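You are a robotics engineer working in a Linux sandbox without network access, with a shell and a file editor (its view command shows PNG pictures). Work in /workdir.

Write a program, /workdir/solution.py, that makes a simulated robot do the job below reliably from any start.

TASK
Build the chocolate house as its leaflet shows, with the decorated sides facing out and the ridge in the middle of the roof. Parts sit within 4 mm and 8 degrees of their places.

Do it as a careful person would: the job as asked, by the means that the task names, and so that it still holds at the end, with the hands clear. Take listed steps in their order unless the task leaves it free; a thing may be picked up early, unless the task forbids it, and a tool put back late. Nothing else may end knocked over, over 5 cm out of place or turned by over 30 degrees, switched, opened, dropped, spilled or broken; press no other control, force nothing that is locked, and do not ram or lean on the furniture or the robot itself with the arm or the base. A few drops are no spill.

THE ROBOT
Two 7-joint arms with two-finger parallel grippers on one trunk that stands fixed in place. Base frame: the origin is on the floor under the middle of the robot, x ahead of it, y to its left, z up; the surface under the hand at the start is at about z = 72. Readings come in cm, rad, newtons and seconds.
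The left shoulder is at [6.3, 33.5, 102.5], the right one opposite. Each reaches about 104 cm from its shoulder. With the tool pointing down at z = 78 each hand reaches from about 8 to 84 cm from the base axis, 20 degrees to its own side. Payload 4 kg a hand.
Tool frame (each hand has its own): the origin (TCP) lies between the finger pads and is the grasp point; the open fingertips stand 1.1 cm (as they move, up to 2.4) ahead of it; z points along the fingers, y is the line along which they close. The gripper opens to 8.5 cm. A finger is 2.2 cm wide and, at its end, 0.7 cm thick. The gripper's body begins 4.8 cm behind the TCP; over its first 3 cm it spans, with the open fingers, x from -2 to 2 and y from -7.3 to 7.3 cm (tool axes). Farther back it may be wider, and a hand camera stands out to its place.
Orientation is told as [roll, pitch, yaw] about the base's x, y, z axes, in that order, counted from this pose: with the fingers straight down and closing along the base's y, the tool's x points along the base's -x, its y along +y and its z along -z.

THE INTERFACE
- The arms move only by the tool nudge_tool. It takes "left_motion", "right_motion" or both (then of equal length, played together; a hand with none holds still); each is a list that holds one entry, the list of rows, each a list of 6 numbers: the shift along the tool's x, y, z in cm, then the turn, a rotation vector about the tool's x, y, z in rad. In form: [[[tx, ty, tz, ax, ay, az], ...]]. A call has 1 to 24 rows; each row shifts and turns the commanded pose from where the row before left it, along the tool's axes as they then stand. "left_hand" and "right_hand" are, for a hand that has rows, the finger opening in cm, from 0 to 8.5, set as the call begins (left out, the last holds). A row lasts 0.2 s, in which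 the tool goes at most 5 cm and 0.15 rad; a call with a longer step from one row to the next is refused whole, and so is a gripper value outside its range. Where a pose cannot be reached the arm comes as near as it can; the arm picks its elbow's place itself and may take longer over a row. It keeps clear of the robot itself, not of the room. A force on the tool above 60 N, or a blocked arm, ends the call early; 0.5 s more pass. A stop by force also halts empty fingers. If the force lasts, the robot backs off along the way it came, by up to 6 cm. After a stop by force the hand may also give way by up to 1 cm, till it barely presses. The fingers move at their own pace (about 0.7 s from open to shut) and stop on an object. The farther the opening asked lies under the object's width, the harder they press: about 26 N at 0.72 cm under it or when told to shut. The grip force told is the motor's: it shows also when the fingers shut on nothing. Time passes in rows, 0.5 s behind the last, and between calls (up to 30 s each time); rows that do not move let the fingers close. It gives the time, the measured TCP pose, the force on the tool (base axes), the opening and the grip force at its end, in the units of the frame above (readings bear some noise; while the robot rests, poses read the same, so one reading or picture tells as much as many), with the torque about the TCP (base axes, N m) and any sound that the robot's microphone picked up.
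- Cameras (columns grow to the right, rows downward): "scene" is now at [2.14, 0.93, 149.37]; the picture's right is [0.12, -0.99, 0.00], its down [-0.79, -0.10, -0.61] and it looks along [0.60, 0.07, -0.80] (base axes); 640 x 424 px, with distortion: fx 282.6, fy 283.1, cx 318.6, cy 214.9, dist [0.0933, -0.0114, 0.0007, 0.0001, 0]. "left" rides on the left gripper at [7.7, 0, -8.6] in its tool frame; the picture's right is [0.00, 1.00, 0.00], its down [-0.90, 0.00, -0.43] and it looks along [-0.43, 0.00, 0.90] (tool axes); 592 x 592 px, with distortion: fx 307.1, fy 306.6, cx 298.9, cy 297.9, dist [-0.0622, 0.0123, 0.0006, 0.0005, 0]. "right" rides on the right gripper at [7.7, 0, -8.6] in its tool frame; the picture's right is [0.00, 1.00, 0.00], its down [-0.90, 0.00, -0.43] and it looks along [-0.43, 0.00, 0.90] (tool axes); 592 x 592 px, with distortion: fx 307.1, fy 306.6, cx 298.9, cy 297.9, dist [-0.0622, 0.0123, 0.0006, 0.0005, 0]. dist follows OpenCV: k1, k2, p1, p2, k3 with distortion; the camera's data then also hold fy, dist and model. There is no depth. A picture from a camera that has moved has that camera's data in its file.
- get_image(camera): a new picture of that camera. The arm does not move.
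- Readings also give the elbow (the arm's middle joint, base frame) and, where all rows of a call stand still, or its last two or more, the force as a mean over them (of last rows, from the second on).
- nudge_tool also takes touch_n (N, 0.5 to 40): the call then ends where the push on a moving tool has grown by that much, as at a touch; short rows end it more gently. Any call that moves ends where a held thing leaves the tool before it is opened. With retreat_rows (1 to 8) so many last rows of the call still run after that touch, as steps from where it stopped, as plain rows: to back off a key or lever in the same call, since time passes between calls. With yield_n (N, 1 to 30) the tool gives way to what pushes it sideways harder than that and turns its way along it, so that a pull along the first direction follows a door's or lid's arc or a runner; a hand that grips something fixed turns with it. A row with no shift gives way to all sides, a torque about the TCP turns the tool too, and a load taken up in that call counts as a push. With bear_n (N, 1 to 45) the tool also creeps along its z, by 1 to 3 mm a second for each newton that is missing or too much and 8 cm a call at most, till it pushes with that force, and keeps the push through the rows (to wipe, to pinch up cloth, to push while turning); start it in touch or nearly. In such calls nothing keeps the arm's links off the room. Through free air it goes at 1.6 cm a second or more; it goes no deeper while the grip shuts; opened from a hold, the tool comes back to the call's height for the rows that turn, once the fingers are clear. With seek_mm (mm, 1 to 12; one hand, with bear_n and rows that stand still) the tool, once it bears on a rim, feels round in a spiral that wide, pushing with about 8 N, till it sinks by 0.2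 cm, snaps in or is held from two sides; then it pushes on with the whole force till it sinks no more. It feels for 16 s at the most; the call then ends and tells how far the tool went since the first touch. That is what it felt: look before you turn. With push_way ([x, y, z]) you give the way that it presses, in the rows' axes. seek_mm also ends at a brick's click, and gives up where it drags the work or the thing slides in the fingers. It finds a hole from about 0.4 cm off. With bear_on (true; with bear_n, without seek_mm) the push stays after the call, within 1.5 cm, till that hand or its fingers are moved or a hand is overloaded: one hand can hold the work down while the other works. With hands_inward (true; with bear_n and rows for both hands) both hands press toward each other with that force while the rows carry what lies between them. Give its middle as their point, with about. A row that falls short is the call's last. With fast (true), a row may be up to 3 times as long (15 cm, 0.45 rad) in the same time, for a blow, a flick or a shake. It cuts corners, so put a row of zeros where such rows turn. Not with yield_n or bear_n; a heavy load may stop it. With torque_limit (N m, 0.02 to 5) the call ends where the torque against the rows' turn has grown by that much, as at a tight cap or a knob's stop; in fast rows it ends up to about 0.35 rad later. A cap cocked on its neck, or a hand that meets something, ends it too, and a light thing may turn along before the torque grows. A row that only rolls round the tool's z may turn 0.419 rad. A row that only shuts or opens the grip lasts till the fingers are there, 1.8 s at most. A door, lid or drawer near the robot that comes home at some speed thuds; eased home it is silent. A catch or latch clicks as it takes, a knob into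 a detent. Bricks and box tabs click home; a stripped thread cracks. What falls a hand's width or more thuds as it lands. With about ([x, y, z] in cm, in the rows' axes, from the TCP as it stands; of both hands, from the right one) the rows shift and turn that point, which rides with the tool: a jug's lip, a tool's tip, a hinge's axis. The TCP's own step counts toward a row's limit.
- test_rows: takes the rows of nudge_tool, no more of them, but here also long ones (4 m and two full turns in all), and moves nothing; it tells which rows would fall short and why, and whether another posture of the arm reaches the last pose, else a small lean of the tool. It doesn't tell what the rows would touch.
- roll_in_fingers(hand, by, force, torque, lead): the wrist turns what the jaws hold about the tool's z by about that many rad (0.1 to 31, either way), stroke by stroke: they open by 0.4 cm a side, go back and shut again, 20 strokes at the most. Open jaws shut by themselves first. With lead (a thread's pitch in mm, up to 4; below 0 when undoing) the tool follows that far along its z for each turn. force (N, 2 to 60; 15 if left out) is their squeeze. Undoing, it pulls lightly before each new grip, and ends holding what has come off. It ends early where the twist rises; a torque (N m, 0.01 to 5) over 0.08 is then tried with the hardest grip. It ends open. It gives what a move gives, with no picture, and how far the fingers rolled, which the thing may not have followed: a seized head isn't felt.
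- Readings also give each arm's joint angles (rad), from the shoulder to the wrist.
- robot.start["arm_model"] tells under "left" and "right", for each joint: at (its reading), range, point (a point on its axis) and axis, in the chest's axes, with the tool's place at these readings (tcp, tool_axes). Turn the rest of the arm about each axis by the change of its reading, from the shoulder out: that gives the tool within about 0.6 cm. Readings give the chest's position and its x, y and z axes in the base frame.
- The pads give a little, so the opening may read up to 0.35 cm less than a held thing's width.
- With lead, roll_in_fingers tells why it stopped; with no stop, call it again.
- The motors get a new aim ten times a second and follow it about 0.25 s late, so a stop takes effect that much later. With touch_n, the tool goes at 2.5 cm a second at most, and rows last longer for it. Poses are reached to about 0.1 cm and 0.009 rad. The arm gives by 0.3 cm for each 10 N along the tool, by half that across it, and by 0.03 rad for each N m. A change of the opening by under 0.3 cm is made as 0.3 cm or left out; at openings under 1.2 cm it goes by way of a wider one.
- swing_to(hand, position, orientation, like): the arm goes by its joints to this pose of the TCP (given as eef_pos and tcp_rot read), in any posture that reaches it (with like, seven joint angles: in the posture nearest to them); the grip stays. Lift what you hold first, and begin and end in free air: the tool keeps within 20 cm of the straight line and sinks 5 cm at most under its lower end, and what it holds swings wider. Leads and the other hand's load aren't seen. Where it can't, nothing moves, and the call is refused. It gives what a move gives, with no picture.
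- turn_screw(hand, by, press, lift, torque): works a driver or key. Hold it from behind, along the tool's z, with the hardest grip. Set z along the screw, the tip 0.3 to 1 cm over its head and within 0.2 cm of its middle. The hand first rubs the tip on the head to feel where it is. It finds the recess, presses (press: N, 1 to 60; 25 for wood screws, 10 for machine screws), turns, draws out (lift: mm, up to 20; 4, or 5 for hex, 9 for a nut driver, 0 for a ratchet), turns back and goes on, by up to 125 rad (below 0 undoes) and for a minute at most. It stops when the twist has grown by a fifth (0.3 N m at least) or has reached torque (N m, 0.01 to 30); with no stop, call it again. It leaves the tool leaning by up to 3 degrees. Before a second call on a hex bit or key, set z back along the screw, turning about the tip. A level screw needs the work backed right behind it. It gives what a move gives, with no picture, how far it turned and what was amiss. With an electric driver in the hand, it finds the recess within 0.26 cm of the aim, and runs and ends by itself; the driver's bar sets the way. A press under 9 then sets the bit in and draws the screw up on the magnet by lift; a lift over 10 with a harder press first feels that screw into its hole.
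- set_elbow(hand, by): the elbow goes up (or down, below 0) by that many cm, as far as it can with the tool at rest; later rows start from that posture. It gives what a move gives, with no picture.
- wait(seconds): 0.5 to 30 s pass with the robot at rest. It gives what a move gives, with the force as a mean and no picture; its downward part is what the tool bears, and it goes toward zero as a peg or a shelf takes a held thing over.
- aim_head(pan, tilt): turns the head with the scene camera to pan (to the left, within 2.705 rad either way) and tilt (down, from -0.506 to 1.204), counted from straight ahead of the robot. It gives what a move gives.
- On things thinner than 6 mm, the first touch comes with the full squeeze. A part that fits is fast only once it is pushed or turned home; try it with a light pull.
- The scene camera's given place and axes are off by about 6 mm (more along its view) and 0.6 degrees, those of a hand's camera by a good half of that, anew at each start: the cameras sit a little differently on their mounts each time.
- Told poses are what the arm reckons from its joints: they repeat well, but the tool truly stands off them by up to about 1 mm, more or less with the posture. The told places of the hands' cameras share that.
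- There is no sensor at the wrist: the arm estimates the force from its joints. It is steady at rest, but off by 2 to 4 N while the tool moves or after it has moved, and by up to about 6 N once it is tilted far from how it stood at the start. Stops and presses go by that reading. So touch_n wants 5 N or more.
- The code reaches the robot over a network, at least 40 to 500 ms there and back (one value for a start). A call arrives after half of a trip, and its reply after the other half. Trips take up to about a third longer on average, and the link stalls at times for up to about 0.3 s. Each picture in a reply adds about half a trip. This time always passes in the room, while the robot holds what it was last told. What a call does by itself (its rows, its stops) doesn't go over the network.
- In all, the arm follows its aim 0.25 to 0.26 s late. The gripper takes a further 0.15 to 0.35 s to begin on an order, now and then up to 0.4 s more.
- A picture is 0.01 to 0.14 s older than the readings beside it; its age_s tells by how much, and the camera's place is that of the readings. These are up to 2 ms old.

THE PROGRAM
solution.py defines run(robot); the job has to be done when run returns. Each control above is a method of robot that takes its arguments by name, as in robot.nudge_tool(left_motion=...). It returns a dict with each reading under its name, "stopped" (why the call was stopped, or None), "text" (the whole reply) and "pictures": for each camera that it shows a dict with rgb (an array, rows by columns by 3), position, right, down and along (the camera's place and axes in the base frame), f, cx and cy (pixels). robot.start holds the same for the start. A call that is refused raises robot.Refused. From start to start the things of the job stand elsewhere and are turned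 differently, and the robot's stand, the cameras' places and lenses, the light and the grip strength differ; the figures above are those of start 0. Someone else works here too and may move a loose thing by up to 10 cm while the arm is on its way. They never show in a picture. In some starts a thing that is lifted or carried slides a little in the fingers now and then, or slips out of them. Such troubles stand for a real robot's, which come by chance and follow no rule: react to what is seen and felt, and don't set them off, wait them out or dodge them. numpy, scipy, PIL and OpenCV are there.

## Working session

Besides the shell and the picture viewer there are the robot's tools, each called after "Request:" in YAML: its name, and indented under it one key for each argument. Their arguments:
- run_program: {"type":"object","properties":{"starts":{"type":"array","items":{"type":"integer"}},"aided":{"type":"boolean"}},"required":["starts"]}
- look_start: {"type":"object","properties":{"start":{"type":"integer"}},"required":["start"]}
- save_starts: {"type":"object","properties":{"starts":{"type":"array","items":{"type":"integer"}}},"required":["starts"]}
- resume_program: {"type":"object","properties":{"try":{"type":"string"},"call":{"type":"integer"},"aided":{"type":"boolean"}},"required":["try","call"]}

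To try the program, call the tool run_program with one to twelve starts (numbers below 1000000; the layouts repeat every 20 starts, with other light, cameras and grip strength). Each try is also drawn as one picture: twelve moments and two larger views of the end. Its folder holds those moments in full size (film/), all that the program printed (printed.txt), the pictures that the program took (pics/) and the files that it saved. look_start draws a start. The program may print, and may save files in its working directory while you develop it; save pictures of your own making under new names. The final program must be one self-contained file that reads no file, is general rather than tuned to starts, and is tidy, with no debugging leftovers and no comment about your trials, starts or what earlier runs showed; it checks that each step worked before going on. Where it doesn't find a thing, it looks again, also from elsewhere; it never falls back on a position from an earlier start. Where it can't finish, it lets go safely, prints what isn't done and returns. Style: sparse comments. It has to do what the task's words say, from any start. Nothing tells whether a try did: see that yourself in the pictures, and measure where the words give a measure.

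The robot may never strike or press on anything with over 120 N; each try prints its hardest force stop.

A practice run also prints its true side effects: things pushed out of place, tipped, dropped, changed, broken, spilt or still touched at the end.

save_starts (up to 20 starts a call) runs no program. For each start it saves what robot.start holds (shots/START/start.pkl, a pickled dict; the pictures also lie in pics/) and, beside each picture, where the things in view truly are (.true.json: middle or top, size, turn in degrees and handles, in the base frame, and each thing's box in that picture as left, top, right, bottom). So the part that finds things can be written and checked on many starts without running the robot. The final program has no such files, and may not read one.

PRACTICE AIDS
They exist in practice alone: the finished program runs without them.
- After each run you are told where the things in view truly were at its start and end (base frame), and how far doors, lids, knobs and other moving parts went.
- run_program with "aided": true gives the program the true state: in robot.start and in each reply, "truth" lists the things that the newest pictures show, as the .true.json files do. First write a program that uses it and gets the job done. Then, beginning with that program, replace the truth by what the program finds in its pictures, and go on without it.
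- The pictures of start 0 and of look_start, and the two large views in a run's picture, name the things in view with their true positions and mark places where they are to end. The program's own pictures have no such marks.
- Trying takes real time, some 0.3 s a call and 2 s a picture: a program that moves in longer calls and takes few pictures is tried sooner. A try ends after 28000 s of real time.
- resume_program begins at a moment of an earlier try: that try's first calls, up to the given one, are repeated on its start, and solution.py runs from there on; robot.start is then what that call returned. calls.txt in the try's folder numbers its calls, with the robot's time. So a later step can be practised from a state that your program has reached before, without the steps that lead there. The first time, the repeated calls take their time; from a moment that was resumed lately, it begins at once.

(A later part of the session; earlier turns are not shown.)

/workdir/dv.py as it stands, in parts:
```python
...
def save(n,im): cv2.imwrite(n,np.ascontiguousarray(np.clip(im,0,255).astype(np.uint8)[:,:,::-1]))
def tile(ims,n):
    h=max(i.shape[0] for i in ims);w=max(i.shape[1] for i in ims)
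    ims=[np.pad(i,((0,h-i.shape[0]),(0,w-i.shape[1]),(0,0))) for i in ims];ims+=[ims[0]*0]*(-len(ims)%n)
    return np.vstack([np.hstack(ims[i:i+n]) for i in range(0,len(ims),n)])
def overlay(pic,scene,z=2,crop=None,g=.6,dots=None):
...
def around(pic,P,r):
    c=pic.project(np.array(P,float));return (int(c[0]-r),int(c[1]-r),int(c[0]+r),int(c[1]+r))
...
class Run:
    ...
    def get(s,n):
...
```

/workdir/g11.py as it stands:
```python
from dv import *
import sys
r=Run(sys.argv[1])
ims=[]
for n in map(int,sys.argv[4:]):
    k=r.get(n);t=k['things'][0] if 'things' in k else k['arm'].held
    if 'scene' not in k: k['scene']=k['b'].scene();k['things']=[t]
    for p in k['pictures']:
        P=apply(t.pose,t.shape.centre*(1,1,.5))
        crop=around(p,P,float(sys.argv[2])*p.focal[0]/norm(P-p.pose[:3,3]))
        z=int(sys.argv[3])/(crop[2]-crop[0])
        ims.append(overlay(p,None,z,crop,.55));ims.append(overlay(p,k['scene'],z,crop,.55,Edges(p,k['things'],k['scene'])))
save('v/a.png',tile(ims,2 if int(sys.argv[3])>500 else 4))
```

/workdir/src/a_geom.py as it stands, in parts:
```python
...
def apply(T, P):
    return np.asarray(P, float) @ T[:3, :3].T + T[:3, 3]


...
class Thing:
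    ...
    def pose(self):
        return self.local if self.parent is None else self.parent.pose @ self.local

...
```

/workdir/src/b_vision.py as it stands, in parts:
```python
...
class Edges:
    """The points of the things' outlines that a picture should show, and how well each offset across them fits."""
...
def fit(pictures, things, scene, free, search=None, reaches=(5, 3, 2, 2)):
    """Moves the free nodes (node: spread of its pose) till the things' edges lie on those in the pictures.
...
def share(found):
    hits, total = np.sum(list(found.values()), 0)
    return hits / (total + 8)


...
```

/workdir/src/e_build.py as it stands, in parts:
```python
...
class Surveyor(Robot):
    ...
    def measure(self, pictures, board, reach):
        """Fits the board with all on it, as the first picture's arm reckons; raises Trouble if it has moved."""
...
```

Request:
run_program:
  starts: [4,5,6,7,8,9,10,11]
  aided: true

```text
start 4: the program ran to its end; ended at 757 s after 337 calls; force stops 0; side effects: none; picture: runs/008_start4/film.png
truly, at the start (base frame, cm): chocolate house base middle [61.6, 3.1, 72.8], turned 4.0 degrees; chocolate gable middle [77.3, -16.7, 78.0], turned -90.0 degrees; chocolate gable middle [70.3, -16.7, 78.0], turned -90.0 degrees; chocolate wall middle [63.3, -16.6, 75.6], turned -90.0 degrees; chocolate wall middle [56.3, -16.6, 75.6], turned -90.0 degrees; chocolate door middle [51.8, 19.7, 75.3], turned -92.0 degrees; chocolate tree middle [44.7, 19.5, 76.4], turned -92.0 degrees; chocolate tree middle [41.3, 27.3, 76.4], turned -92.0 degrees; chocolate fence middle [52.1, 27.7, 74.7], turned -92.0 degrees; chocolate fence middle [46.9, 27.9, 74.7], turned -92.0 degrees; chocolate roof slab middle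 [64.6, 24.2, 76.2], turned -92.0 degrees; chocolate roof slab middle [58.1, 24.4, 76.2], turned -92.0 degrees; chocolate ridge middle [42.5, 8.5, 74.2], turned -36.0 degrees; roof holder middle [53.4, 24.5, 72.8], turned -92.0 degrees; wall holder middle [66.8, -16.7, 72.8], turned -90.0 degrees; chocolate house leaflet middle [86.4, 25.7, 85.3], turned -85.0 degrees
truly, at the end (base frame, cm): chocolate house base middle [61.7, 3.1, 72.8], turned 4.0 degrees; chocolate gable middle [61.3, 9.8, 78.0], turned -176.0 degrees; chocolate gable middle [61.9, 0.4, 78.0], turned 4.0 degrees; chocolate wall middle [57.4, 4.8, 75.6], turned -86.0 degrees; chocolate tree middle [70.1, 1.1, 76.4], turned 4.0 degrees; chocolate tree middle [53.7, -0.1, 76.4], turned 4.0 degrees; chocolate fence middle [67.4, -3.4, 74.7], turned 4.0 degrees; chocolate fence middle [57.0, -4.1, 74.7], turned -176.0 degrees; chocolate roof slab middle [59.0, 5.0, 80.7], turned -86.0 degrees; chocolate roof slab middle [64.2, 5.2, 80.7], turned 94.0 degrees; chocolate ridge middle [61.6, 5.1, 84.8], turned -176.0 degrees; wide stock bag middle [52.0, 61.0, 76.0], turned 86.0 degrees; roof holder middle [53.4, 24.5, 72.8], turned -92.0 degrees
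[74] slid wall [-0.12 -0.   -0.3 ] [ 0.6  3.3 -0.3]
[150] slid door [-0.16  0.03 -0.02] [-0.1  4.3 -0. ]
DEV built 12 calls 337 pics 116 sim 757s real 1032s cpu 84s

start 5: the program ran to its end; ended at 665 s after 344 calls; force stops 0; side effects: none; picture: runs/008_start5/film.png
truly, at the start (base frame, cm): chocolate house base middle [58.9, 0.9, 72.8], turned -87.0 degrees; chocolate gable middle [66.2, -20.6, 78.0], turned -83.0 degrees; chocolate gable middle [59.2, -21.4, 78.0], turned -83.0 degrees; chocolate wall middle [52.3, -22.3, 75.6], turned -83.0 degrees; chocolate wall middle [45.3, -23.1, 75.6], turned -83.0 degrees; chocolate door middle [56.3, 23.1, 75.3], turned -70.0 degrees; chocolate tree middle [49.8, 20.3, 76.4], turned -70.0 degrees; chocolate tree middle [43.7, 26.3, 76.4], turned -70.0 degrees; chocolate fence middle [53.6, 30.7, 74.7], turned -70.0 degrees; chocolate fence middle [48.7, 28.9, 74.7], turned -70.0 degrees; chocolate roof slab middle [66.6, 32.0, 76.2], turned -70.0 degrees; chocolate roof slab middle [60.5, 29.8, 76.2], turned -70.0 degrees; chocolate ridge middle [43.7, 5.5, 74.2], turned 15.0 degrees; roof holder middle [56.0, 28.1, 72.8], turned -70.0 degrees; wall holder middle [55.8, -21.8, 72.8], turned -83.0 degrees; wide stock bag middle [52.0, 61.0, 76.0], turned 86.0 degrees
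truly, at the end (base frame, cm): chocolate house base middle [58.9, 0.9, 72.8], turned -87.0 degrees; chocolate gable middle [65.6, 1.3, 78.0], turned 93.0 degrees; chocolate gable middle [56.2, 0.7, 78.0], turned -87.0 degrees; chocolate wall middle [60.7, 5.1, 75.6], turned -177.0 degrees; chocolate door middle [55.1, 0.7, 75.3], turned -87.0 degrees; chocolate tree middle [56.8, -7.5, 76.4], turned -87.0 degrees; chocolate tree middle [55.9, 8.9, 76.4], turned 93.0 degrees; chocolate fence middle [51.7, 5.6, 74.7], turned 94.0 degrees; chocolate fence middle [52.3, -4.8, 74.7], turned -87.0 degrees; chocolate roof slab middle [61.1, -1.6, 80.7], turned 4.0 degrees; chocolate roof slab middle [60.8, 3.6, 80.7], turned -176.0 degrees; chocolate ridge middle [60.9, 1.0, 84.8], turned 94.0 degrees; wide stock bag middle [52.0, 61.0, 76.0], turned 86.0 degrees; roof holder middle [56.0, 28.1, 72.8], turned -70.0 degrees
DEV built 12 calls 344 pics 110 sim 665s real 902s cpu 76s

start 6: the program ran to its end; ended at 773 s after 340 calls; force stops 0; side effects: none; picture: runs/008_start6/film.png
truly, at the start (base frame, cm): chocolate house base middle [57.4, 2.6, 72.8], turned -100.0 degrees; chocolate gable middle [65.9, -22.3, 78.0], turned -90.0 degrees; chocolate gable middle [58.9, -22.3, 78.0], turned -90.0 degrees; chocolate wall middle [51.9, -22.2, 75.6], turned -90.0 degrees; chocolate wall middle [44.9, -22.2, 75.6], turned -90.0 degrees; chocolate door middle [48.0, 21.3, 75.3], turned -89.0 degrees; chocolate tree middle [40.9, 20.8, 76.4], turned -89.0 degrees; chocolate tree middle [37.1, 28.4, 76.4], turned -89.0 degrees; chocolate fence middle [47.8, 29.3, 74.7], turned -89.0 degrees; chocolate fence middle [42.6, 29.2, 74.7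], turned -89.0 degrees; chocolate roof slab middle [60.6, 26.4, 76.2], turned -89.0 degrees; chocolate roof slab middle [54.1, 26.2, 76.2], turned -89.0 degrees; chocolate ridge middle [39.8, -1.2, 74.2], turned 176.0 degrees; roof holder middle [49.3, 26.1, 72.8], turned -89.0 degrees; chocolate house leaflet middle [81.1, 26.8, 85.3], turned -93.0 degrees; wall holder middle [55.4, -22.3, 72.8], turned -90.0 degrees
truly, at the end (base frame, cm): chocolate house base middle [57.4, 2.6, 72.8], turned -100.0 degrees; chocolate gable middle [64.0, 1.4, 78.0], turned 80.0 degrees; chocolate gable middle [54.7, 3.0, 78.0], turned -100.0 degrees; chocolate wall middle [58.6, -1.9, 75.6], turned -10.0 degrees; chocolate door middle [53.6, 3.3, 75.3], turned -100.0 degrees; chocolate tree middle [53.3, -5.0, 76.4], turned 168.0 degrees; chocolate tree middle [56.3, 11.1, 76.4], turned -10.0 degrees; chocolate fence middle [49.6, -1.3, 74.7], turned 80.0 degrees; chocolate fence middle [51.5, 8.9, 74.7], turned 79.0 degrees; chocolate roof slab middle [58.9, -0.3, 80.7], turned -10.0 degrees; chocolate roof slab middle [59.8, 4.7, 80.7], turned 170.0 degrees; chocolate ridge middle [59.3, 2.2, 84.8], turned -100.0 degrees; wide stock bag middle [47.0, 61.0, 76.0], turned 86.0 degrees; roof holder middle [49.3, 26.2, 72.8], turned -89.0 degrees; green tea sachet middle [45.6, 76.9, 72.3], turned 111.0 degrees; wall holder middle [55.4, -22.3, 72.8], turned -90.0 degrees
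[246] slid tree [-0.01 -0.04  0.55] [-0.5 -1.8  0.2]
[320] slid fence [ 0.14 -0.01  0.3 ] [ 0.  -2.5  0.1]
DEV built 12 calls 340 pics 110 sim 773s real 1049s cpu 79s

start 7: the program ran to its end; ended at 717 s after 395 calls; force stops 0; side effects: none; picture: runs/008_start7/film.png
truly, at the start (base frame, cm): chocolate house base middle [50.7, -5.8, 72.8], turned -93.0 degrees; chocolate gable middle [60.2, -37.5, 78.0], turned -109.0 degrees; chocolate gable middle [53.5, -35.3, 78.0], turned -109.0 degrees; chocolate wall middle [46.9, -33.1, 75.6], turned -109.0 degrees; chocolate wall middle [40.2, -30.9, 75.6], turned -109.0 degrees; chocolate door middle [46.1, 13.1, 75.3], turned -84.0 degrees; chocolate tree middle [39.1, 12.0, 76.4], turned -84.0 degrees; chocolate tree middle [34.7, 19.3, 76.4], turned -84.0 degrees; chocolate fence middle [45.3, 21.1, 74.7], turned -84.0 degrees; chocolate fence middle [40.2, 20.6, 74.7], turned -84.0 degrees; chocolate roof slab middle [58.2, 19.2, 76.2], turned -84.0 degrees; chocolate roof slab middle [51.8, 18.5, 76.2], turned -84.0 degrees; chocolate ridge middle [33.4, -14.0, 74.2], turned -16.0 degrees; roof holder middle [47.0, 18.1, 72.8], turned -84.0 degrees; wall holder middle [50.2, -34.2, 72.8], turned -109.0 degrees; chocolate house leaflet middle [78.5, 16.8, 85.3], turned -96.0 degrees
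truly, at the end (base frame, cm): chocolate house base middle [50.7, -5.8, 72.8], turned -93.0 degrees; chocolate gable middle [47.5, -5.6, 78.0], turned -93.0 degrees; chocolate wall middle [52.5, -10.1, 75.6], turned -3.0 degrees; chocolate door middle [46.8, -5.5, 75.3], turned -93.0 degrees; chocolate tree middle [47.6, -13.8, 76.4], turned 177.0 degrees; chocolate tree middle [48.5, 2.6, 76.4], turned -3.0 degrees; chocolate fence middle [44.0, -0.2, 74.7], turned 87.0 degrees; chocolate fence middle [43.5, -10.6, 74.7], turned -93.0 degrees; chocolate roof slab middle [52.3, -8.4, 80.7], turned -4.0 degrees; chocolate roof slab middle [52.9, -3.3, 80.7], turned 177.0 degrees; chocolate ridge middle [52.6, -5.9, 84.9], turned 87.0 degrees; wide stock bag middle [42.0, 51.0, 76.0], turned 86.0 degrees; wall holder middle [50.2, -34.2, 72.8], turned -109.0 degrees; green tea sachet middle [40.6, 66.9, 72.3], turned 111.0 degrees; tub lid middle [37.1, 75.5, 77.4], turned 127.0 degrees; food tub middle [37.1, 75.5, 74.6], turned 127.0 degrees
[117] slid gable [-0.79  0.06  0.31] [0.3 0.3 0.2]
[140] slid gable [-0.03 -0.05  0.19] [0.8 4.3 0.5]
[169] slid door [ 0.15  0.01 -0.18] [ 0.  -3.6  0.1]
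DEV built 12 calls 395 pics 132 sim 717s real 1005s cpu 85s

start 8: the program ran to its end; ended at 796 s after 365 calls; force stops 0; side effects: none; picture: runs/008_start8/film.png
truly, at the start (base frame, cm): chocolate house base middle [58.3, -4.3, 72.8], turned -90.0 degrees; chocolate gable middle [68.3, -30.6, 78.0], turned -99.0 degrees; chocolate gable middle [61.4, -29.5, 78.0], turned -99.0 degrees; chocolate wall middle [54.5, -28.5, 75.6], turned -99.0 degrees; chocolate wall middle [47.6, -27.5, 75.6], turned -99.0 degrees; chocolate door middle [52.7, 20.4, 75.3], turned -84.0 degrees; chocolate tree middle [45.7, 19.3, 76.4], turned -84.0 degrees; chocolate tree middle [41.2, 26.6, 76.4], turned -84.0 degrees; chocolate fence middle [51.9, 28.4, 74.7], turned -84.0 degrees; chocolate fence middle [46.7, 27.9, 74.7], turned -84.0 degrees; chocolate roof slab middle [64.8, 26.5, 76.2], turned -84.0 degrees; chocolate roof slab middle [58.3, 25.9, 76.2], turned -84.0 degrees; chocolate ridge middle [40.9, 8.3, 74.2], turned -168.0 degrees; roof holder middle [53.6, 25.4, 72.8], turned -84.0 degrees; wall holder middle [57.9, -29.0, 72.8], turned -99.0 degrees; chocolate house leaflet middle [84.9, 25.4, 85.3], turned -93.0 degrees
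truly, at the end (base frame, cm): chocolate house base middle [58.1, -4.3, 72.8], turned -89.0 degrees; chocolate gable middle [55.4, -4.4, 78.0], turned -89.0 degrees; chocolate door middle [54.2, -4.4, 75.3], turned -90.0 degrees; chocolate tree middle [55.6, -12.5, 76.4], turned -89.0 degrees; chocolate tree middle [55.4, 3.9, 76.4], turned 1.0 degrees; chocolate fence middle [51.1, 0.8, 74.7], turned -89.0 degrees; chocolate fence middle [51.2, -9.6, 74.7], turned 91.0 degrees; chocolate roof slab middle [60.2, -6.9, 80.7], turned 1.0 degrees; chocolate roof slab middle [60.1, -1.7, 80.7], turned -179.0 degrees; chocolate ridge middle [60.1, -4.3, 84.8], turned 91.0 degrees; wide stock bag middle [52.0, 56.0, 76.0], turned 86.0 degrees; roof holder middle [53.6, 25.4, 72.8], turned -84.0 degrees; wall holder middle [57.9, -29.0, 72.8], turned -99.0 degrees; green tea sachet middle [50.5, 71.9, 72.3], turned 111.0 degrees; tub lid middle [47.0, 80.5, 77.4], turned 127.0 degrees
DEV built 12 calls 365 pics 120 sim 795s real 1078s cpu 79s

start 9: the program ran to its end; ended at 592 s after 340 calls; force stops 0; side effects: none; picture: runs/008_start9/film.png
truly, at the start (base frame, cm): chocolate house base middle [46.1, 6.9, 72.8], turned 86.0 degrees; chocolate gable middle [52.3, -14.2, 78.0], turned -62.0 degrees; chocolate gable middle [46.1, -17.5, 78.0], turned -62.0 degrees; chocolate wall middle [39.9, -20.8, 75.6], turned -62.0 degrees; chocolate wall middle [33.7, -24.1, 75.6], turned -62.0 degrees; chocolate door middle [40.6, 27.6, 75.3], turned -85.0 degrees; chocolate tree middle [33.6, 26.5, 76.4], turned -85.0 degrees; chocolate tree middle [29.2, 33.9, 76.4], turned -85.0 degrees; chocolate fence middle [39.9, 35.6, 74.7], turned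 -85.0 degrees; chocolate fence middle [34.7, 35.1, 74.7], turned -85.0 degrees; chocolate roof slab middle [52.8, 33.6, 76.2], turned -85.0 degrees; chocolate roof slab middle [46.3, 32.9, 76.2], turned -85.0 degrees; chocolate ridge middle [27.8, 6.4, 74.2], turned -31.0 degrees; chocolate house leaflet middle [71.8, 30.0, 85.3], turned -83.0 degrees; roof holder middle [41.6, 32.5, 72.8], turned -85.0 degrees; wall holder middle [43.0, -19.2, 72.8], turned -62.0 degrees
truly, at the end (base frame, cm): chocolate house base middle [46.1, 6.9, 72.8], turned 86.0 degrees; chocolate gable middle [39.4, 7.4, 78.0], turned -94.0 degrees; chocolate gable middle [48.8, 6.7, 78.0], turned 86.0 degrees; chocolate wall middle [43.8, 2.8, 75.6], turned -4.0 degrees; chocolate tree middle [48.1, -1.4, 76.4], turned 176.0 degrees; chocolate tree middle [49.2, 14.9, 76.4], turned -4.0 degrees; chocolate fence middle [52.6, 1.3, 74.7], turned -94.0 degrees; chocolate fence middle [53.3, 11.7, 74.7], turned -94.0 degrees; chocolate roof slab middle [43.9, 4.5, 80.7], turned -4.0 degrees; chocolate roof slab middle [44.4, 9.6, 80.7], turned 176.0 degrees; chocolate ridge middle [44.1, 7.1, 84.8], turned -94.0 degrees; wide stock bag middle [37.0, 66.0, 76.0], turned 86.0 degrees; roof holder middle [41.6, 32.5, 72.8], turned -85.0 degrees; wall holder middle [43.0, -19.2, 72.8], turned -62.0 degrees
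DEV built 12 calls 340 pics 118 sim 592s real 891s cpu 80s

start 10: the program ran to its end; ended at 632 s after 337 calls; force stops 0; side effects: none; picture: runs/008_start10/film.png
truly, at the start (base frame, cm): chocolate house base middle [58.9, 9.2, 72.8], turned -105.0 degrees; chocolate gable middle [63.9, -15.0, 78.0], turned -96.0 degrees; chocolate gable middle [57.0, -14.2, 78.0], turned -96.0 degrees; chocolate wall middle [50.0, -13.5, 75.6], turned -96.0 degrees; chocolate wall middle [43.0, -12.7, 75.6], turned -96.0 degrees; chocolate door middle [54.7, 27.5, 75.3], turned -89.0 degrees; chocolate tree middle [47.6, 27.0, 76.4], turned -89.0 degrees; chocolate tree middle [43.7, 34.6, 76.4], turned -89.0 degrees; chocolate fence middle [54.5, 35.5, 74.7], turned -89.0 degrees; chocolate fence middle [49.3, 35.4, 74.7], turned -89.0 degrees; chocolate roof slab middle [67.2, 32.6, 76.2], turned -89.0 degrees; chocolate roof slab middle [60.7, 32.5, 76.2], turned -89.0 degrees; chocolate ridge middle [41.6, 14.5, 74.2], turned -16.0 degrees; wall holder middle [53.5, -13.9, 72.8], turned -96.0 degrees; roof holder middle [56.0, 32.4, 72.8], turned -89.0 degrees
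truly, at the end (base frame, cm): chocolate house base middle [58.9, 9.2, 72.8], turned -105.0 degrees; chocolate gable middle [56.3, 9.9, 78.0], turned -105.0 degrees; chocolate gable middle [65.4, 7.5, 78.0], turned 75.0 degrees; chocolate wall middle [59.8, 4.7, 75.6], turned -15.0 degrees; chocolate door middle [55.2, 10.2, 75.3], turned -105.0 degrees; chocolate tree middle [58.5, 17.8, 76.4], turned -105.0 degrees; chocolate tree middle [54.3, 1.9, 76.4], turned 76.0 degrees; chocolate fence middle [53.5, 16.0, 74.7], turned -105.0 degrees; chocolate fence middle [50.9, 5.9, 74.7], turned -105.0 degrees; chocolate roof slab middle [60.2, 6.2, 80.7], turned -15.0 degrees; chocolate roof slab middle [61.5, 11.2, 80.7], turned 165.0 degrees; chocolate ridge middle [60.9, 8.7, 84.8], turned 75.0 degrees; wide stock bag middle [52.0, 66.0, 76.0], turned 86.0 degrees; roof holder middle [56.0, 32.4, 72.8], turned -89.0 degrees
DEV built 12 calls 337 pics 114 sim 632s real 864s cpu 76s

start 11: the program ran to its end; ended at 642 s after 364 calls; force stops 0; side effects: none; picture: runs/008_start11/film.png
truly, at the start (base frame, cm): chocolate house base middle [46.9, 7.8, 72.8], turned -102.0 degrees; chocolate gable middle [51.8, -18.2, 78.0], turned -87.0 degrees; chocolate gable middle [44.8, -18.6, 78.0], turned -87.0 degrees; chocolate wall middle [37.8, -18.9, 75.6], turned -87.0 degrees; chocolate wall middle [30.8, -19.2, 75.6], turned -87.0 degrees; chocolate door middle [41.8, 28.6, 75.3], turned -85.0 degrees; chocolate tree middle [34.8, 27.6, 76.4], turned -85.0 degrees; chocolate tree middle [30.5, 35.0, 76.4], turned -85.0 degrees; chocolate fence middle [41.2, 36.6, 74.7], turned -85.0 degrees; chocolate fence middle [36.0, 36.2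, 74.7], turned -85.0 degrees; chocolate roof slab middle [54.0, 34.4, 76.2], turned -85.0 degrees; chocolate roof slab middle [47.6, 33.9, 76.2], turned -85.0 degrees; chocolate ridge middle [27.0, 13.9, 74.2], turned -172.0 degrees; roof holder middle [42.8, 33.5, 72.8], turned -85.0 degrees; chocolate house leaflet middle [72.7, 31.2, 85.3], turned -81.0 degrees; wall holder middle [41.3, -18.7, 72.8], turned -87.0 degrees
truly, at the end (base frame, cm): chocolate house base middle [46.9, 7.8, 72.8], turned -102.0 degrees; chocolate gable middle [44.2, 8.4, 78.0], turned -102.0 degrees; chocolate gable middle [53.4, 6.3, 78.0], turned 77.0 degrees; chocolate wall middle [47.9, 3.3, 75.6], turned -12.0 degrees; chocolate door middle [43.1, 8.6, 75.3], turned -102.0 degrees; chocolate tree middle [42.6, 0.4, 76.4], turned 168.0 degrees; chocolate tree middle [46.1, 16.4, 76.4], turned -13.0 degrees; chocolate fence middle [41.3, 14.4, 74.7], turned 77.0 degrees; chocolate fence middle [39.0, 4.2, 74.7], turned 78.0 degrees; chocolate roof slab middle [49.4, 9.9, 80.7], turned 167.0 degrees; chocolate roof slab middle [48.2, 4.8, 80.7], turned -13.0 degrees; chocolate ridge middle [48.9, 7.3, 84.8], turned -103.0 degrees; wide stock bag middle [37.0, 66.0, 76.0], turned 86.0 degrees; roof holder middle [42.8, 33.6, 72.8], turned -85.0 degrees; wall holder middle [41.4, -18.7, 72.8], turned -87.0 degrees
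DEV built 12 calls 364 pics 122 sim 642s real 897s cpu 79s
```

```bash
cd /workdir && ls runs/008_start7 runs/008_start7/film; sed -n '/TAKE#.* gable/,/TAKE#.* roof slab/p' runs/008_start7/log.txt | grep -E "TAKE|HOLD|DONE|stopped|TROUBLE|nudge . [67] .* w 0\.| gable [0-9]+/[0-9]+ \| gable" | sed -E 's/grip .*//; s/ q \[.*\] w/ w/' | cut -c1-170
```

```text
runs/008_start7:
calls.txt
film
film.png
log.txt
pics
printed.txt
snaps.pkl
solution.py

runs/008_start7/film:
00_0s.png
01_29s.png
02_52s.png
03_93s.png
04_122s.png
05_173s.png
06_218s.png
07_308s.png
08_384s.png
09_541s.png
10_636s.png
11_717s.png
[79 147s] TAKE#135 gable right cost 0.2 lean 0  at [ 53.51 -35.48  73.69] 
[92 176s]     nudge r 7 [60.64 -8.46 87.16] d [-3.2  -1.01 -0.05] err [-0.02  0.04  0.14] 0.3 w 0.61 F [2.2, -3.0, 0.4] 
[94 176s]  HOLD#147  [0.09 0.06 0.03] [-0.1  0.   0.3] TRUE off [ 0.   -0.02  0.1 ] yaw 86.0/86 tilt 0/0
[97 180s]  HOLD#152  [-0.03  0.04 -0.06] [ 0.  -0.  -0.1] TRUE off [-0.08 -0.04  0.12] yaw 87.0/86 tilt 0/0
[99 183s]     nudge r 7 [57.43 -6.16 82.91] d [-0.03 -0.   -1.22] err [ 0.02 -0.03  0.03] 0.2 w 0.61 F [1.6, -0.3, -0.4] 
[103 187s]  fit#163 [35, 36] 0.87 gable 116/126 | gable [-0.02 -0.02 -0.04] [-0.1 -0.1  0.1]
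[103 187s]  fit#164 [35, 36] 0.86 gable 115/126 | gable [-0.01 -0.01 -0.03] [-0.1 -0.1  0.2]
[103 187s] DONE gable TRUE off [-0.06  0.02  0.14] yaw 87.0/86 tilt 0/0
[103 187s] TAKE#166 gable right cost 0.3 lean 0  at [ 60.11 -37.71  73.64] 
[117 214s]  HOLD#178 SLID [-0.79  0.06  0.31] [0.3 0.3 0.2] TRUE off [ 0.02 -0.89 -0.32] yaw -93.0/-94 tilt 0/0
[120 218s]  HOLD#185  [ 0.07 -0.01  0.01] [-0.1  0.5  0. ] TRUE off [-0.03 -0.78 -0.27] yaw -93.0/-94 tilt 1/0
[122 222s]     nudge r 6 [47.92 -5.02 83.67] d [ 0.02 -0.03 -1.18] err [-0.03  0.04  0.54] 0.4 w 0.61 F [3.1, -2.5, 0.1] stopped in row 6 (right hand): the force on the t
[125 223s]  HOLD#196  [ 0.03 -0.01  0.03] [0.2 0.4 0.1] TRUE off [-0.01 -0.73 -0.23] yaw -93.0/-94 tilt 1/0
[127 226s]     nudge r 7 [47.97 -5.2  83.71] d [-0.04  0.03 -1.26] err [0.   0.03 0.59] 0.2 w 0.61 F [2.0, -0.4, 0.1] stopped in row 7 (right hand): the force on the tool
[130 227s]  HOLD#201  [0.02 0.01 0.  ] [-0.   0.2 -0. ] TRUE off [-0.06 -0.64 -0.27] yaw -93.0/-94 tilt 1/0
[132 231s]     nudge r 7 [48.01 -4.94 83.69] d [ 0.07  0.03 -1.22] err [ 0.03 -0.    0.54] 0.3 w 0.61 F [2.3, -1.7, 1.5] stopped in row 7 (right hand): the force on the t
[135 232s]  HOLD#212  [ 0.01  0.03 -0.03] [-0.1  0.2  0.1] TRUE off [ 0.01 -0.62 -0.22] yaw -93.0/-94 tilt 1/0
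[137 236s]     nudge r 7 [48.08 -5.18 83.73] d [-0.01 -0.02 -1.21] err [-0.02 -0.06  0.61] 0.3 w 0.61 F [1.9, -2.4, -0.5] stopped in row 7 (right hand): the force on the 
[140 237s]  HOLD#223 SLID [-0.03 -0.05  0.19] [0.8 4.3 0.5] TRUE off [-0.08 -0.45 -0.43] yaw -93.0/-94 tilt 2/4
[143 239s]  HOLD#234  [-0.02  0.01  0.04] [0.3 0.2 0.4] TRUE off [-0.08 -0.43 -0.45] yaw -93.0/-94 tilt 5/1
[145 243s]     nudge r 7 [47.83 -4.89 83.32] d [-0.01 -0.01 -1.22] err [-0.01 -0.    0.06] 0.2 w 0.61 F [2.8, -1.9, 0.0] 
[149 247s]  fit#245 [53, 54] 0.77 gable 123/152 | gable [-0.04 -0.04 -0.02] [-0.6 -0.3  0.4]
[149 247s]  fit#246 [53, 54] 0.78 gable 125/153 | gable [-0.01 -0.04 -0.02] [-0.5 -0.5  0.4]
[149 247s] DONE gable TRUE off [-0.03 -0.49 -0.37] yaw -93.0/-94 tilt 7/0
[149 247s] TAKE#248 door left cost 2.5 lean 0  at [46.27 13.12 73.6 ] 
[166 287s]  HOLD#260  [-0.02 -0.02  0.03] [ 0.  -0.3 -0. ] TRUE off [-0.03 -0.    0.12] yaw -93.0/-93 tilt 0/1
[169 291s]  HOLD#271 SLID [ 0.15  0.01 -0.18] [ 0.  -3.6  0.1] TRUE off [-0.13 -0.01  0.26] yaw -94.0/-94 tilt 1/3
[172 293s]  HOLD#282  [ 0.04 -0.01  0.01] [-0.   0.4  0. ] TRUE off [-0.11  0.02  0.3 ] yaw -93.0/-93 tilt 4/1
[178 300s] DONE door TRUE off [ 0.06 -0.06  0.21] yaw -93.0/-93 tilt 0/0
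[178 300s] TAKE#296 roof slab left cost 1.2 lean 0  at [57.99 19.11 73.69] 
```

View /workdir/runs/008_start7/film.png

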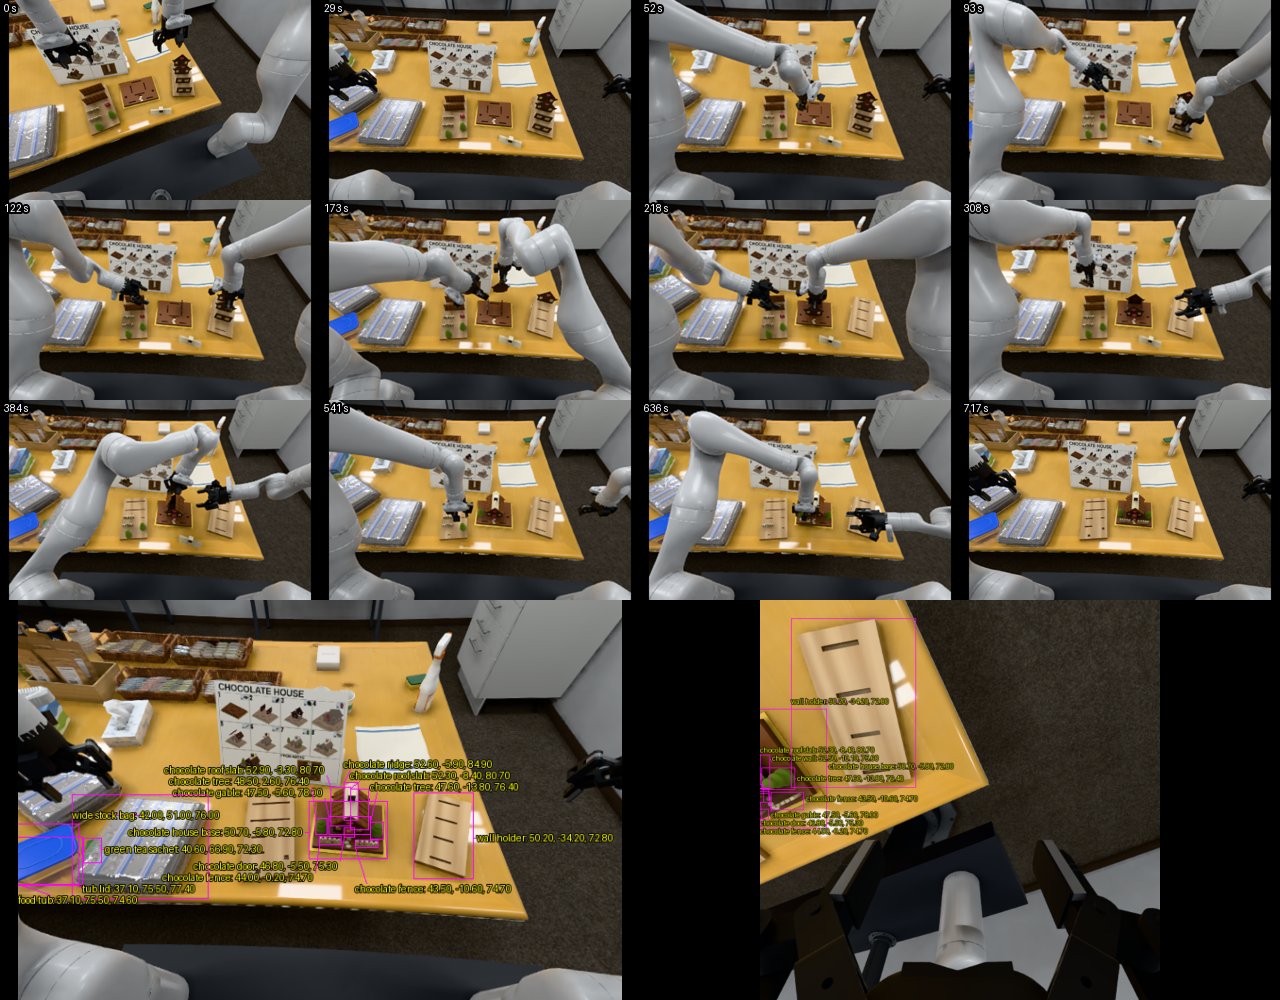

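```bash
cd /workdir && sed -n '/PUT#17[0-9] gable/,/HOLD#185/p' runs/008_start7/log.txt | grep -E "fit#" | cut -c1-200; python3 g11.py 008_start7 9 420 179 186 245; python3 -c "
from dv import *
r=Run('008_start7')
for i in (37,38,39,41,43,45,47,49,51,53,55,60,70,80,90,100,130):
    print(i,[(x['name'][-5:],x['centre'],x['yaw'],x['tilt']) for x in r.truth[i] if x['name'].endswith(('gable','base'))])
"
```

```text
[117 214s]  fit#177 [39, 40] 0.94 base 1215/1286 wall 94/95 wall 145/153 gable 134/142 | base [ 0.12  0.06 -0.02] [ 0.1 -0.   0. ]; slack [0.05 0.05 0.01] [-0.2 -0.1  0.3]
[117 214s]  fit#179 [39, 40] 0.51 gable 45/80 | pads [0.   0.05 0.01] [ 0.1 -0.3  0.2]
[117 214s]  fit#180 [39, 40] 0.84 gable 68/73 | pads [-0.65  0.04  0.21] [ 0.2 -0.1  0.3]
[117 214s]  fit#181 [39, 40] 0.84 gable 66/71 | pads [-0.13  0.01  0.11] [ 0.1  0.4 -0.1]
[120 218s]  fit#184 [41, 42] 0.92 base 1105/1164 wall 49/53 wall 196/256 gable 136/142 | base [-0.01 -0.03  0.02] [-0.1  0.1  0. ]; slack [0.03 0.11 0.01] [-0.2 -0.1  0.2]
[120 218s]  fit#186 [41, 42] 0.78 gable 76/89 | pads [ 0.07 -0.01  0.01] [-0.1  0.5  0. ]
[120 218s]  fit#187 [41, 42] 0.73 gable 87/111 | pads [ 0.21 -0.02  0.05] [0.5 1.7 0.4]
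[120 218s]  fit#188 [41, 42] 0.73 gable 87/111 | pads [-0.03 -0.    0.03] [0.  0.9 0.1]
[120 218s]  fit#189 [41, 42] 0.68 gable 86/118 | pads [ 0.12 -0.02  0.2 ] [0.5 4.1 0.4]
[120 218s]  fit#190 [41, 42] 0.75 gable 91/113 | pads [ 0.04 -0.01 -0.07] [ 0.  -0.7  0.1]
[120 218s]  fit#191 [41, 42] 0.69 gable 89/121 | pads [ 0.11 -0.02  0.2 ] [0.5 4.2 0.4]
[120 218s]  fit#192 [41, 42] 0.75 gable 91/113 | pads [ 0.05 -0.01 -0.07] [ 0.1 -0.8  0.1]
37 [(' base', [50.7, -5.8, 72.8], -93.0, 0), ('gable', [60.2, -37.5, 78.0], -109.0, 0), ('gable', [57.4, -6.2, 78.0], 87.0, 0)]
38 [(' base', [50.7, -5.8, 72.8], -93.0, 0), ('gable', [60.2, -37.5, 78.0], -109.0, 0), ('gable', [57.4, -6.2, 78.0], 87.0, 0)]
39 [(' base', [50.7, -5.8, 72.8], -93.0, 0), ('gable', [44.6, -7.4, 82.1], -93.0, 0), ('gable', [57.4, -6.2, 78.0], 87.0, 0)]
41 [(' base', [50.7, -5.8, 72.8], -93.0, 0), ('gable', [48.0, -4.9, 79.6], -93.0, 1), ('gable', [57.4, -6.2, 78.0], 87.0, 0)]
43 [(' base', [50.7, -5.8, 72.8], -93.0, 0), ('gable', [47.9, -4.9, 79.6], -93.0, 1), ('gable', [57.4, -6.2, 78.0], 87.0, 0)]
45 [(' base', [50.7, -5.8, 72.8], -93.0, 0), ('gable', [48.0, -5.2, 79.6], -93.0, 1), ('gable', [57.4, -6.1, 78.0], 87.0, 0)]
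47 [(' base', [50.7, -5.8, 72.8], -93.0, 0), ('gable', [48.0, -4.9, 79.5], -93.0, 1), ('gable', [57.4, -6.1, 78.0], 87.0, 0)]
49 [(' base', [50.7, -5.8, 72.8], -93.0, 0), ('gable', [48.1, -5.1, 79.5], -93.0, 2), ('gable', [57.4, -6.1, 78.0], 87.0, 0)]
51 [(' base', [50.7, -5.8, 72.8], -93.0, 0), ('gable', [47.9, -5.2, 79.9], -93.0, 5), ('gable', [57.4, -6.1, 78.0], 87.0, 0)]
53 [(' base', [50.7, -5.8, 72.8], -93.0, 0), ('gable', [48.0, -5.2, 78.5], -93.0, 7), ('gable', [57.4, -6.1, 78.0], 87.0, 0)]
55 [(' base', [50.7, -5.8, 72.8], -93.0, 0), ('gable', [48.0, -5.2, 78.5], -93.0, 7), ('gable', [57.4, -6.1, 78.0], 87.0, 0)]
60 [(' base', [50.7, -5.8, 72.8], -93.0, 0), ('gable', [48.0, -5.2, 78.5], -93.0, 7), ('gable', [57.4, -6.1, 78.0], 87.0, 0)]
70 [(' base', [50.7, -5.8, 72.8], -93.0, 0), ('gable', [48.0, -5.5, 78.7], -93.0, 3), ('gable', [57.4, -6.1, 78.0], 87.0, 0)]
80 [(' base', [50.7, -5.8, 72.8], -93.0, 0), ('gable', [48.0, -5.3, 78.6], -93.0, 6), ('gable', [57.4, -6.1, 78.0], 87.0, 0)]
90 [(' base', [50.7, -5.8, 72.8], -93.0, 0), ('gable', [47.5, -5.6, 78.0], -93.0, 6), ('gable', [57.4, -6.2, 78.0], 87.0, 0)]
100 [(' base', [50.7, -5.8, 72.8], -93.0, 0), ('gable', [47.5, -5.6, 78.0], -93.0, 6), ('gable', [57.4, -6.2, 78.0], 87.0, 0)]
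130 [(' base', [50.7, -5.8, 72.8], -93.0, 0), ('gable', [47.5, -5.6, 78.0], -93.0, 6), ('gable', [57.4, -6.2, 78.0], 87.0, 0)]
```

View /workdir/v/a.png

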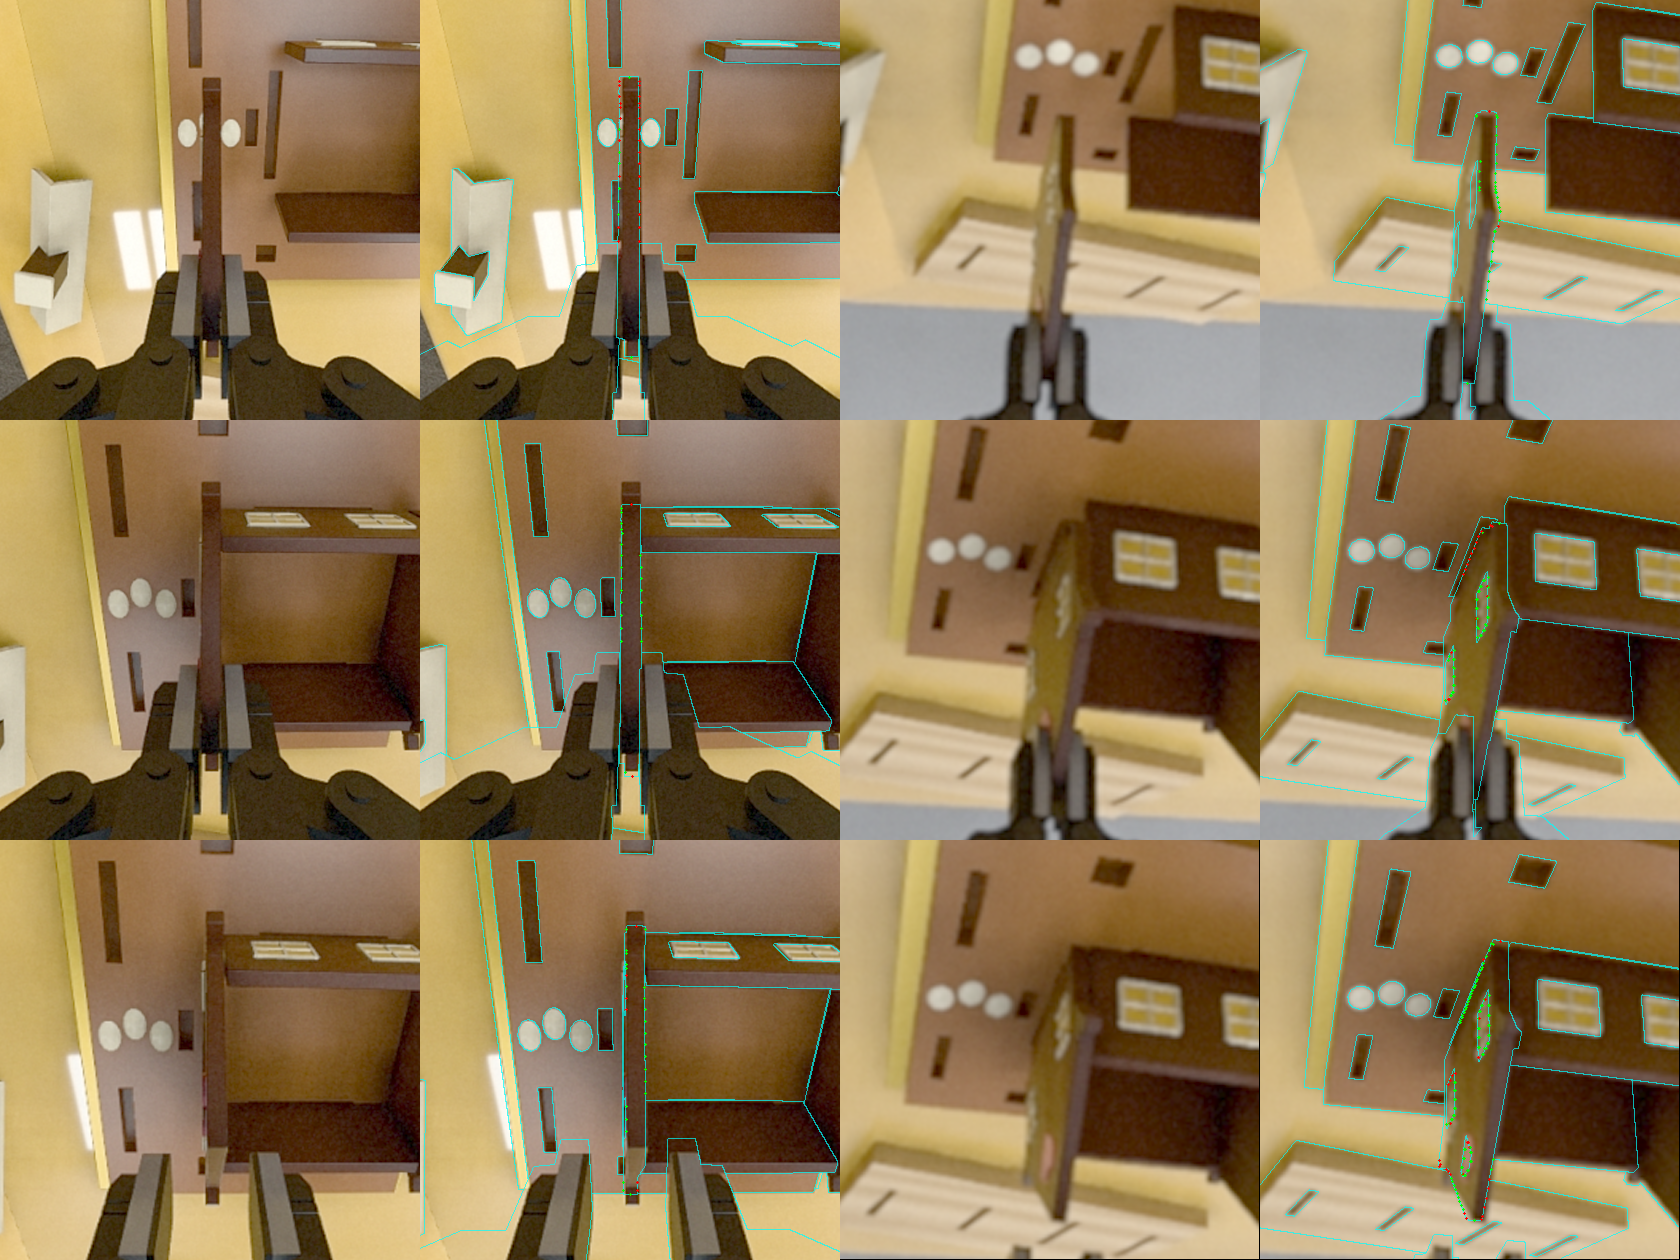

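```bash
cd /workdir && cat > g12.py <<'E'
from dv import *
import sys
r=Run(sys.argv[1])
ims=[]
for n in map(int,sys.argv[4:]):
    k=r.get(n);k.pop('call');t=k['things'][0];print(share(fit(**k)))
    for p in k['pictures']:
        P=apply(t.pose,t.shape.centre*(1,1,.5))
        crop=around(p,P,float(sys.argv[2])*p.focal[0]/norm(P-p.pose[:3,3]))
        z=int(sys.argv[3])/(crop[2]-crop[0]);e=Edges(p,k['things'],k['scene']);o,s=e.measure(2)
        print(np.c_[e.local,o,s].round(1)[::3].tolist()) if n==int(sys.argv[4]) else 0
        ims.append(overlay(p,None,z,crop,.55,e))
save('v/a.png',tile(ims,2 if int(sys.argv[3])>500 else 4))
E
python3 g12.py 008_start7 7 700 179 181
```

```text
0.5113636363636364
[[-4.4, -0.3, 5.2, 0.4, 106.8], [-3.5, -0.3, 6.1, 0.4, 72.4], [-2.7, -0.3, 6.9, 0.5, 6.3], [-1.8, -0.3, 7.8, 0.4, 15.5], [-3.8, 0.3, 5.8, -0.1, 57.1], [-3.0, 0.3, 6.6, -0.1, 59.4], [-2.1, 0.3, 7.5, 0.0, 68.4], [-4.6, -0.3, 5.0, 0.3, 140.2], [-5.7, -0.3, 4.6, 0.0, 68.9], [-5.6, -0.3, 5.0, 0.1, 70.2], [-5.1, -0.3, 4.8, 0.2, 62.4], [5.4, 0.0, 5.2, -0.0, 66.3]]
[[-4.3, -0.3, 0.0, 1.0, 15.6], [-4.5, -0.3, 2.2, -1.0, 56.0], [-4.5, -0.3, 3.3, -0.4, 47.5], [-4.5, 0.3, 1.0, -1.2, 45.3], [-4.5, 0.3, 2.2, -1.2, 49.8], [-4.5, 0.3, 3.3, -0.9, 76.9], [-4.1, 0.3, 5.5, -1.3, 64.1], [-3.2, 0.3, 6.4, -1.2, 71.4], [0.0, 0.0, 9.6, -0.0, 56.4], [-4.5, -0.3, 3.2, -0.7, 49.4], [-5.0, 0.3, 3.8, -1.4, 74.0], [-4.5, 0.3, 4.9, -1.3, 41.5], [-5.7, 0.3, 4.6, -1.6, 62.8], [-3.8, -0.3, 2.8, 0.1, 46.7], [-3.6, -0.3, 3.9, -1.2, 38.7]]
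0.8354430379746836
```

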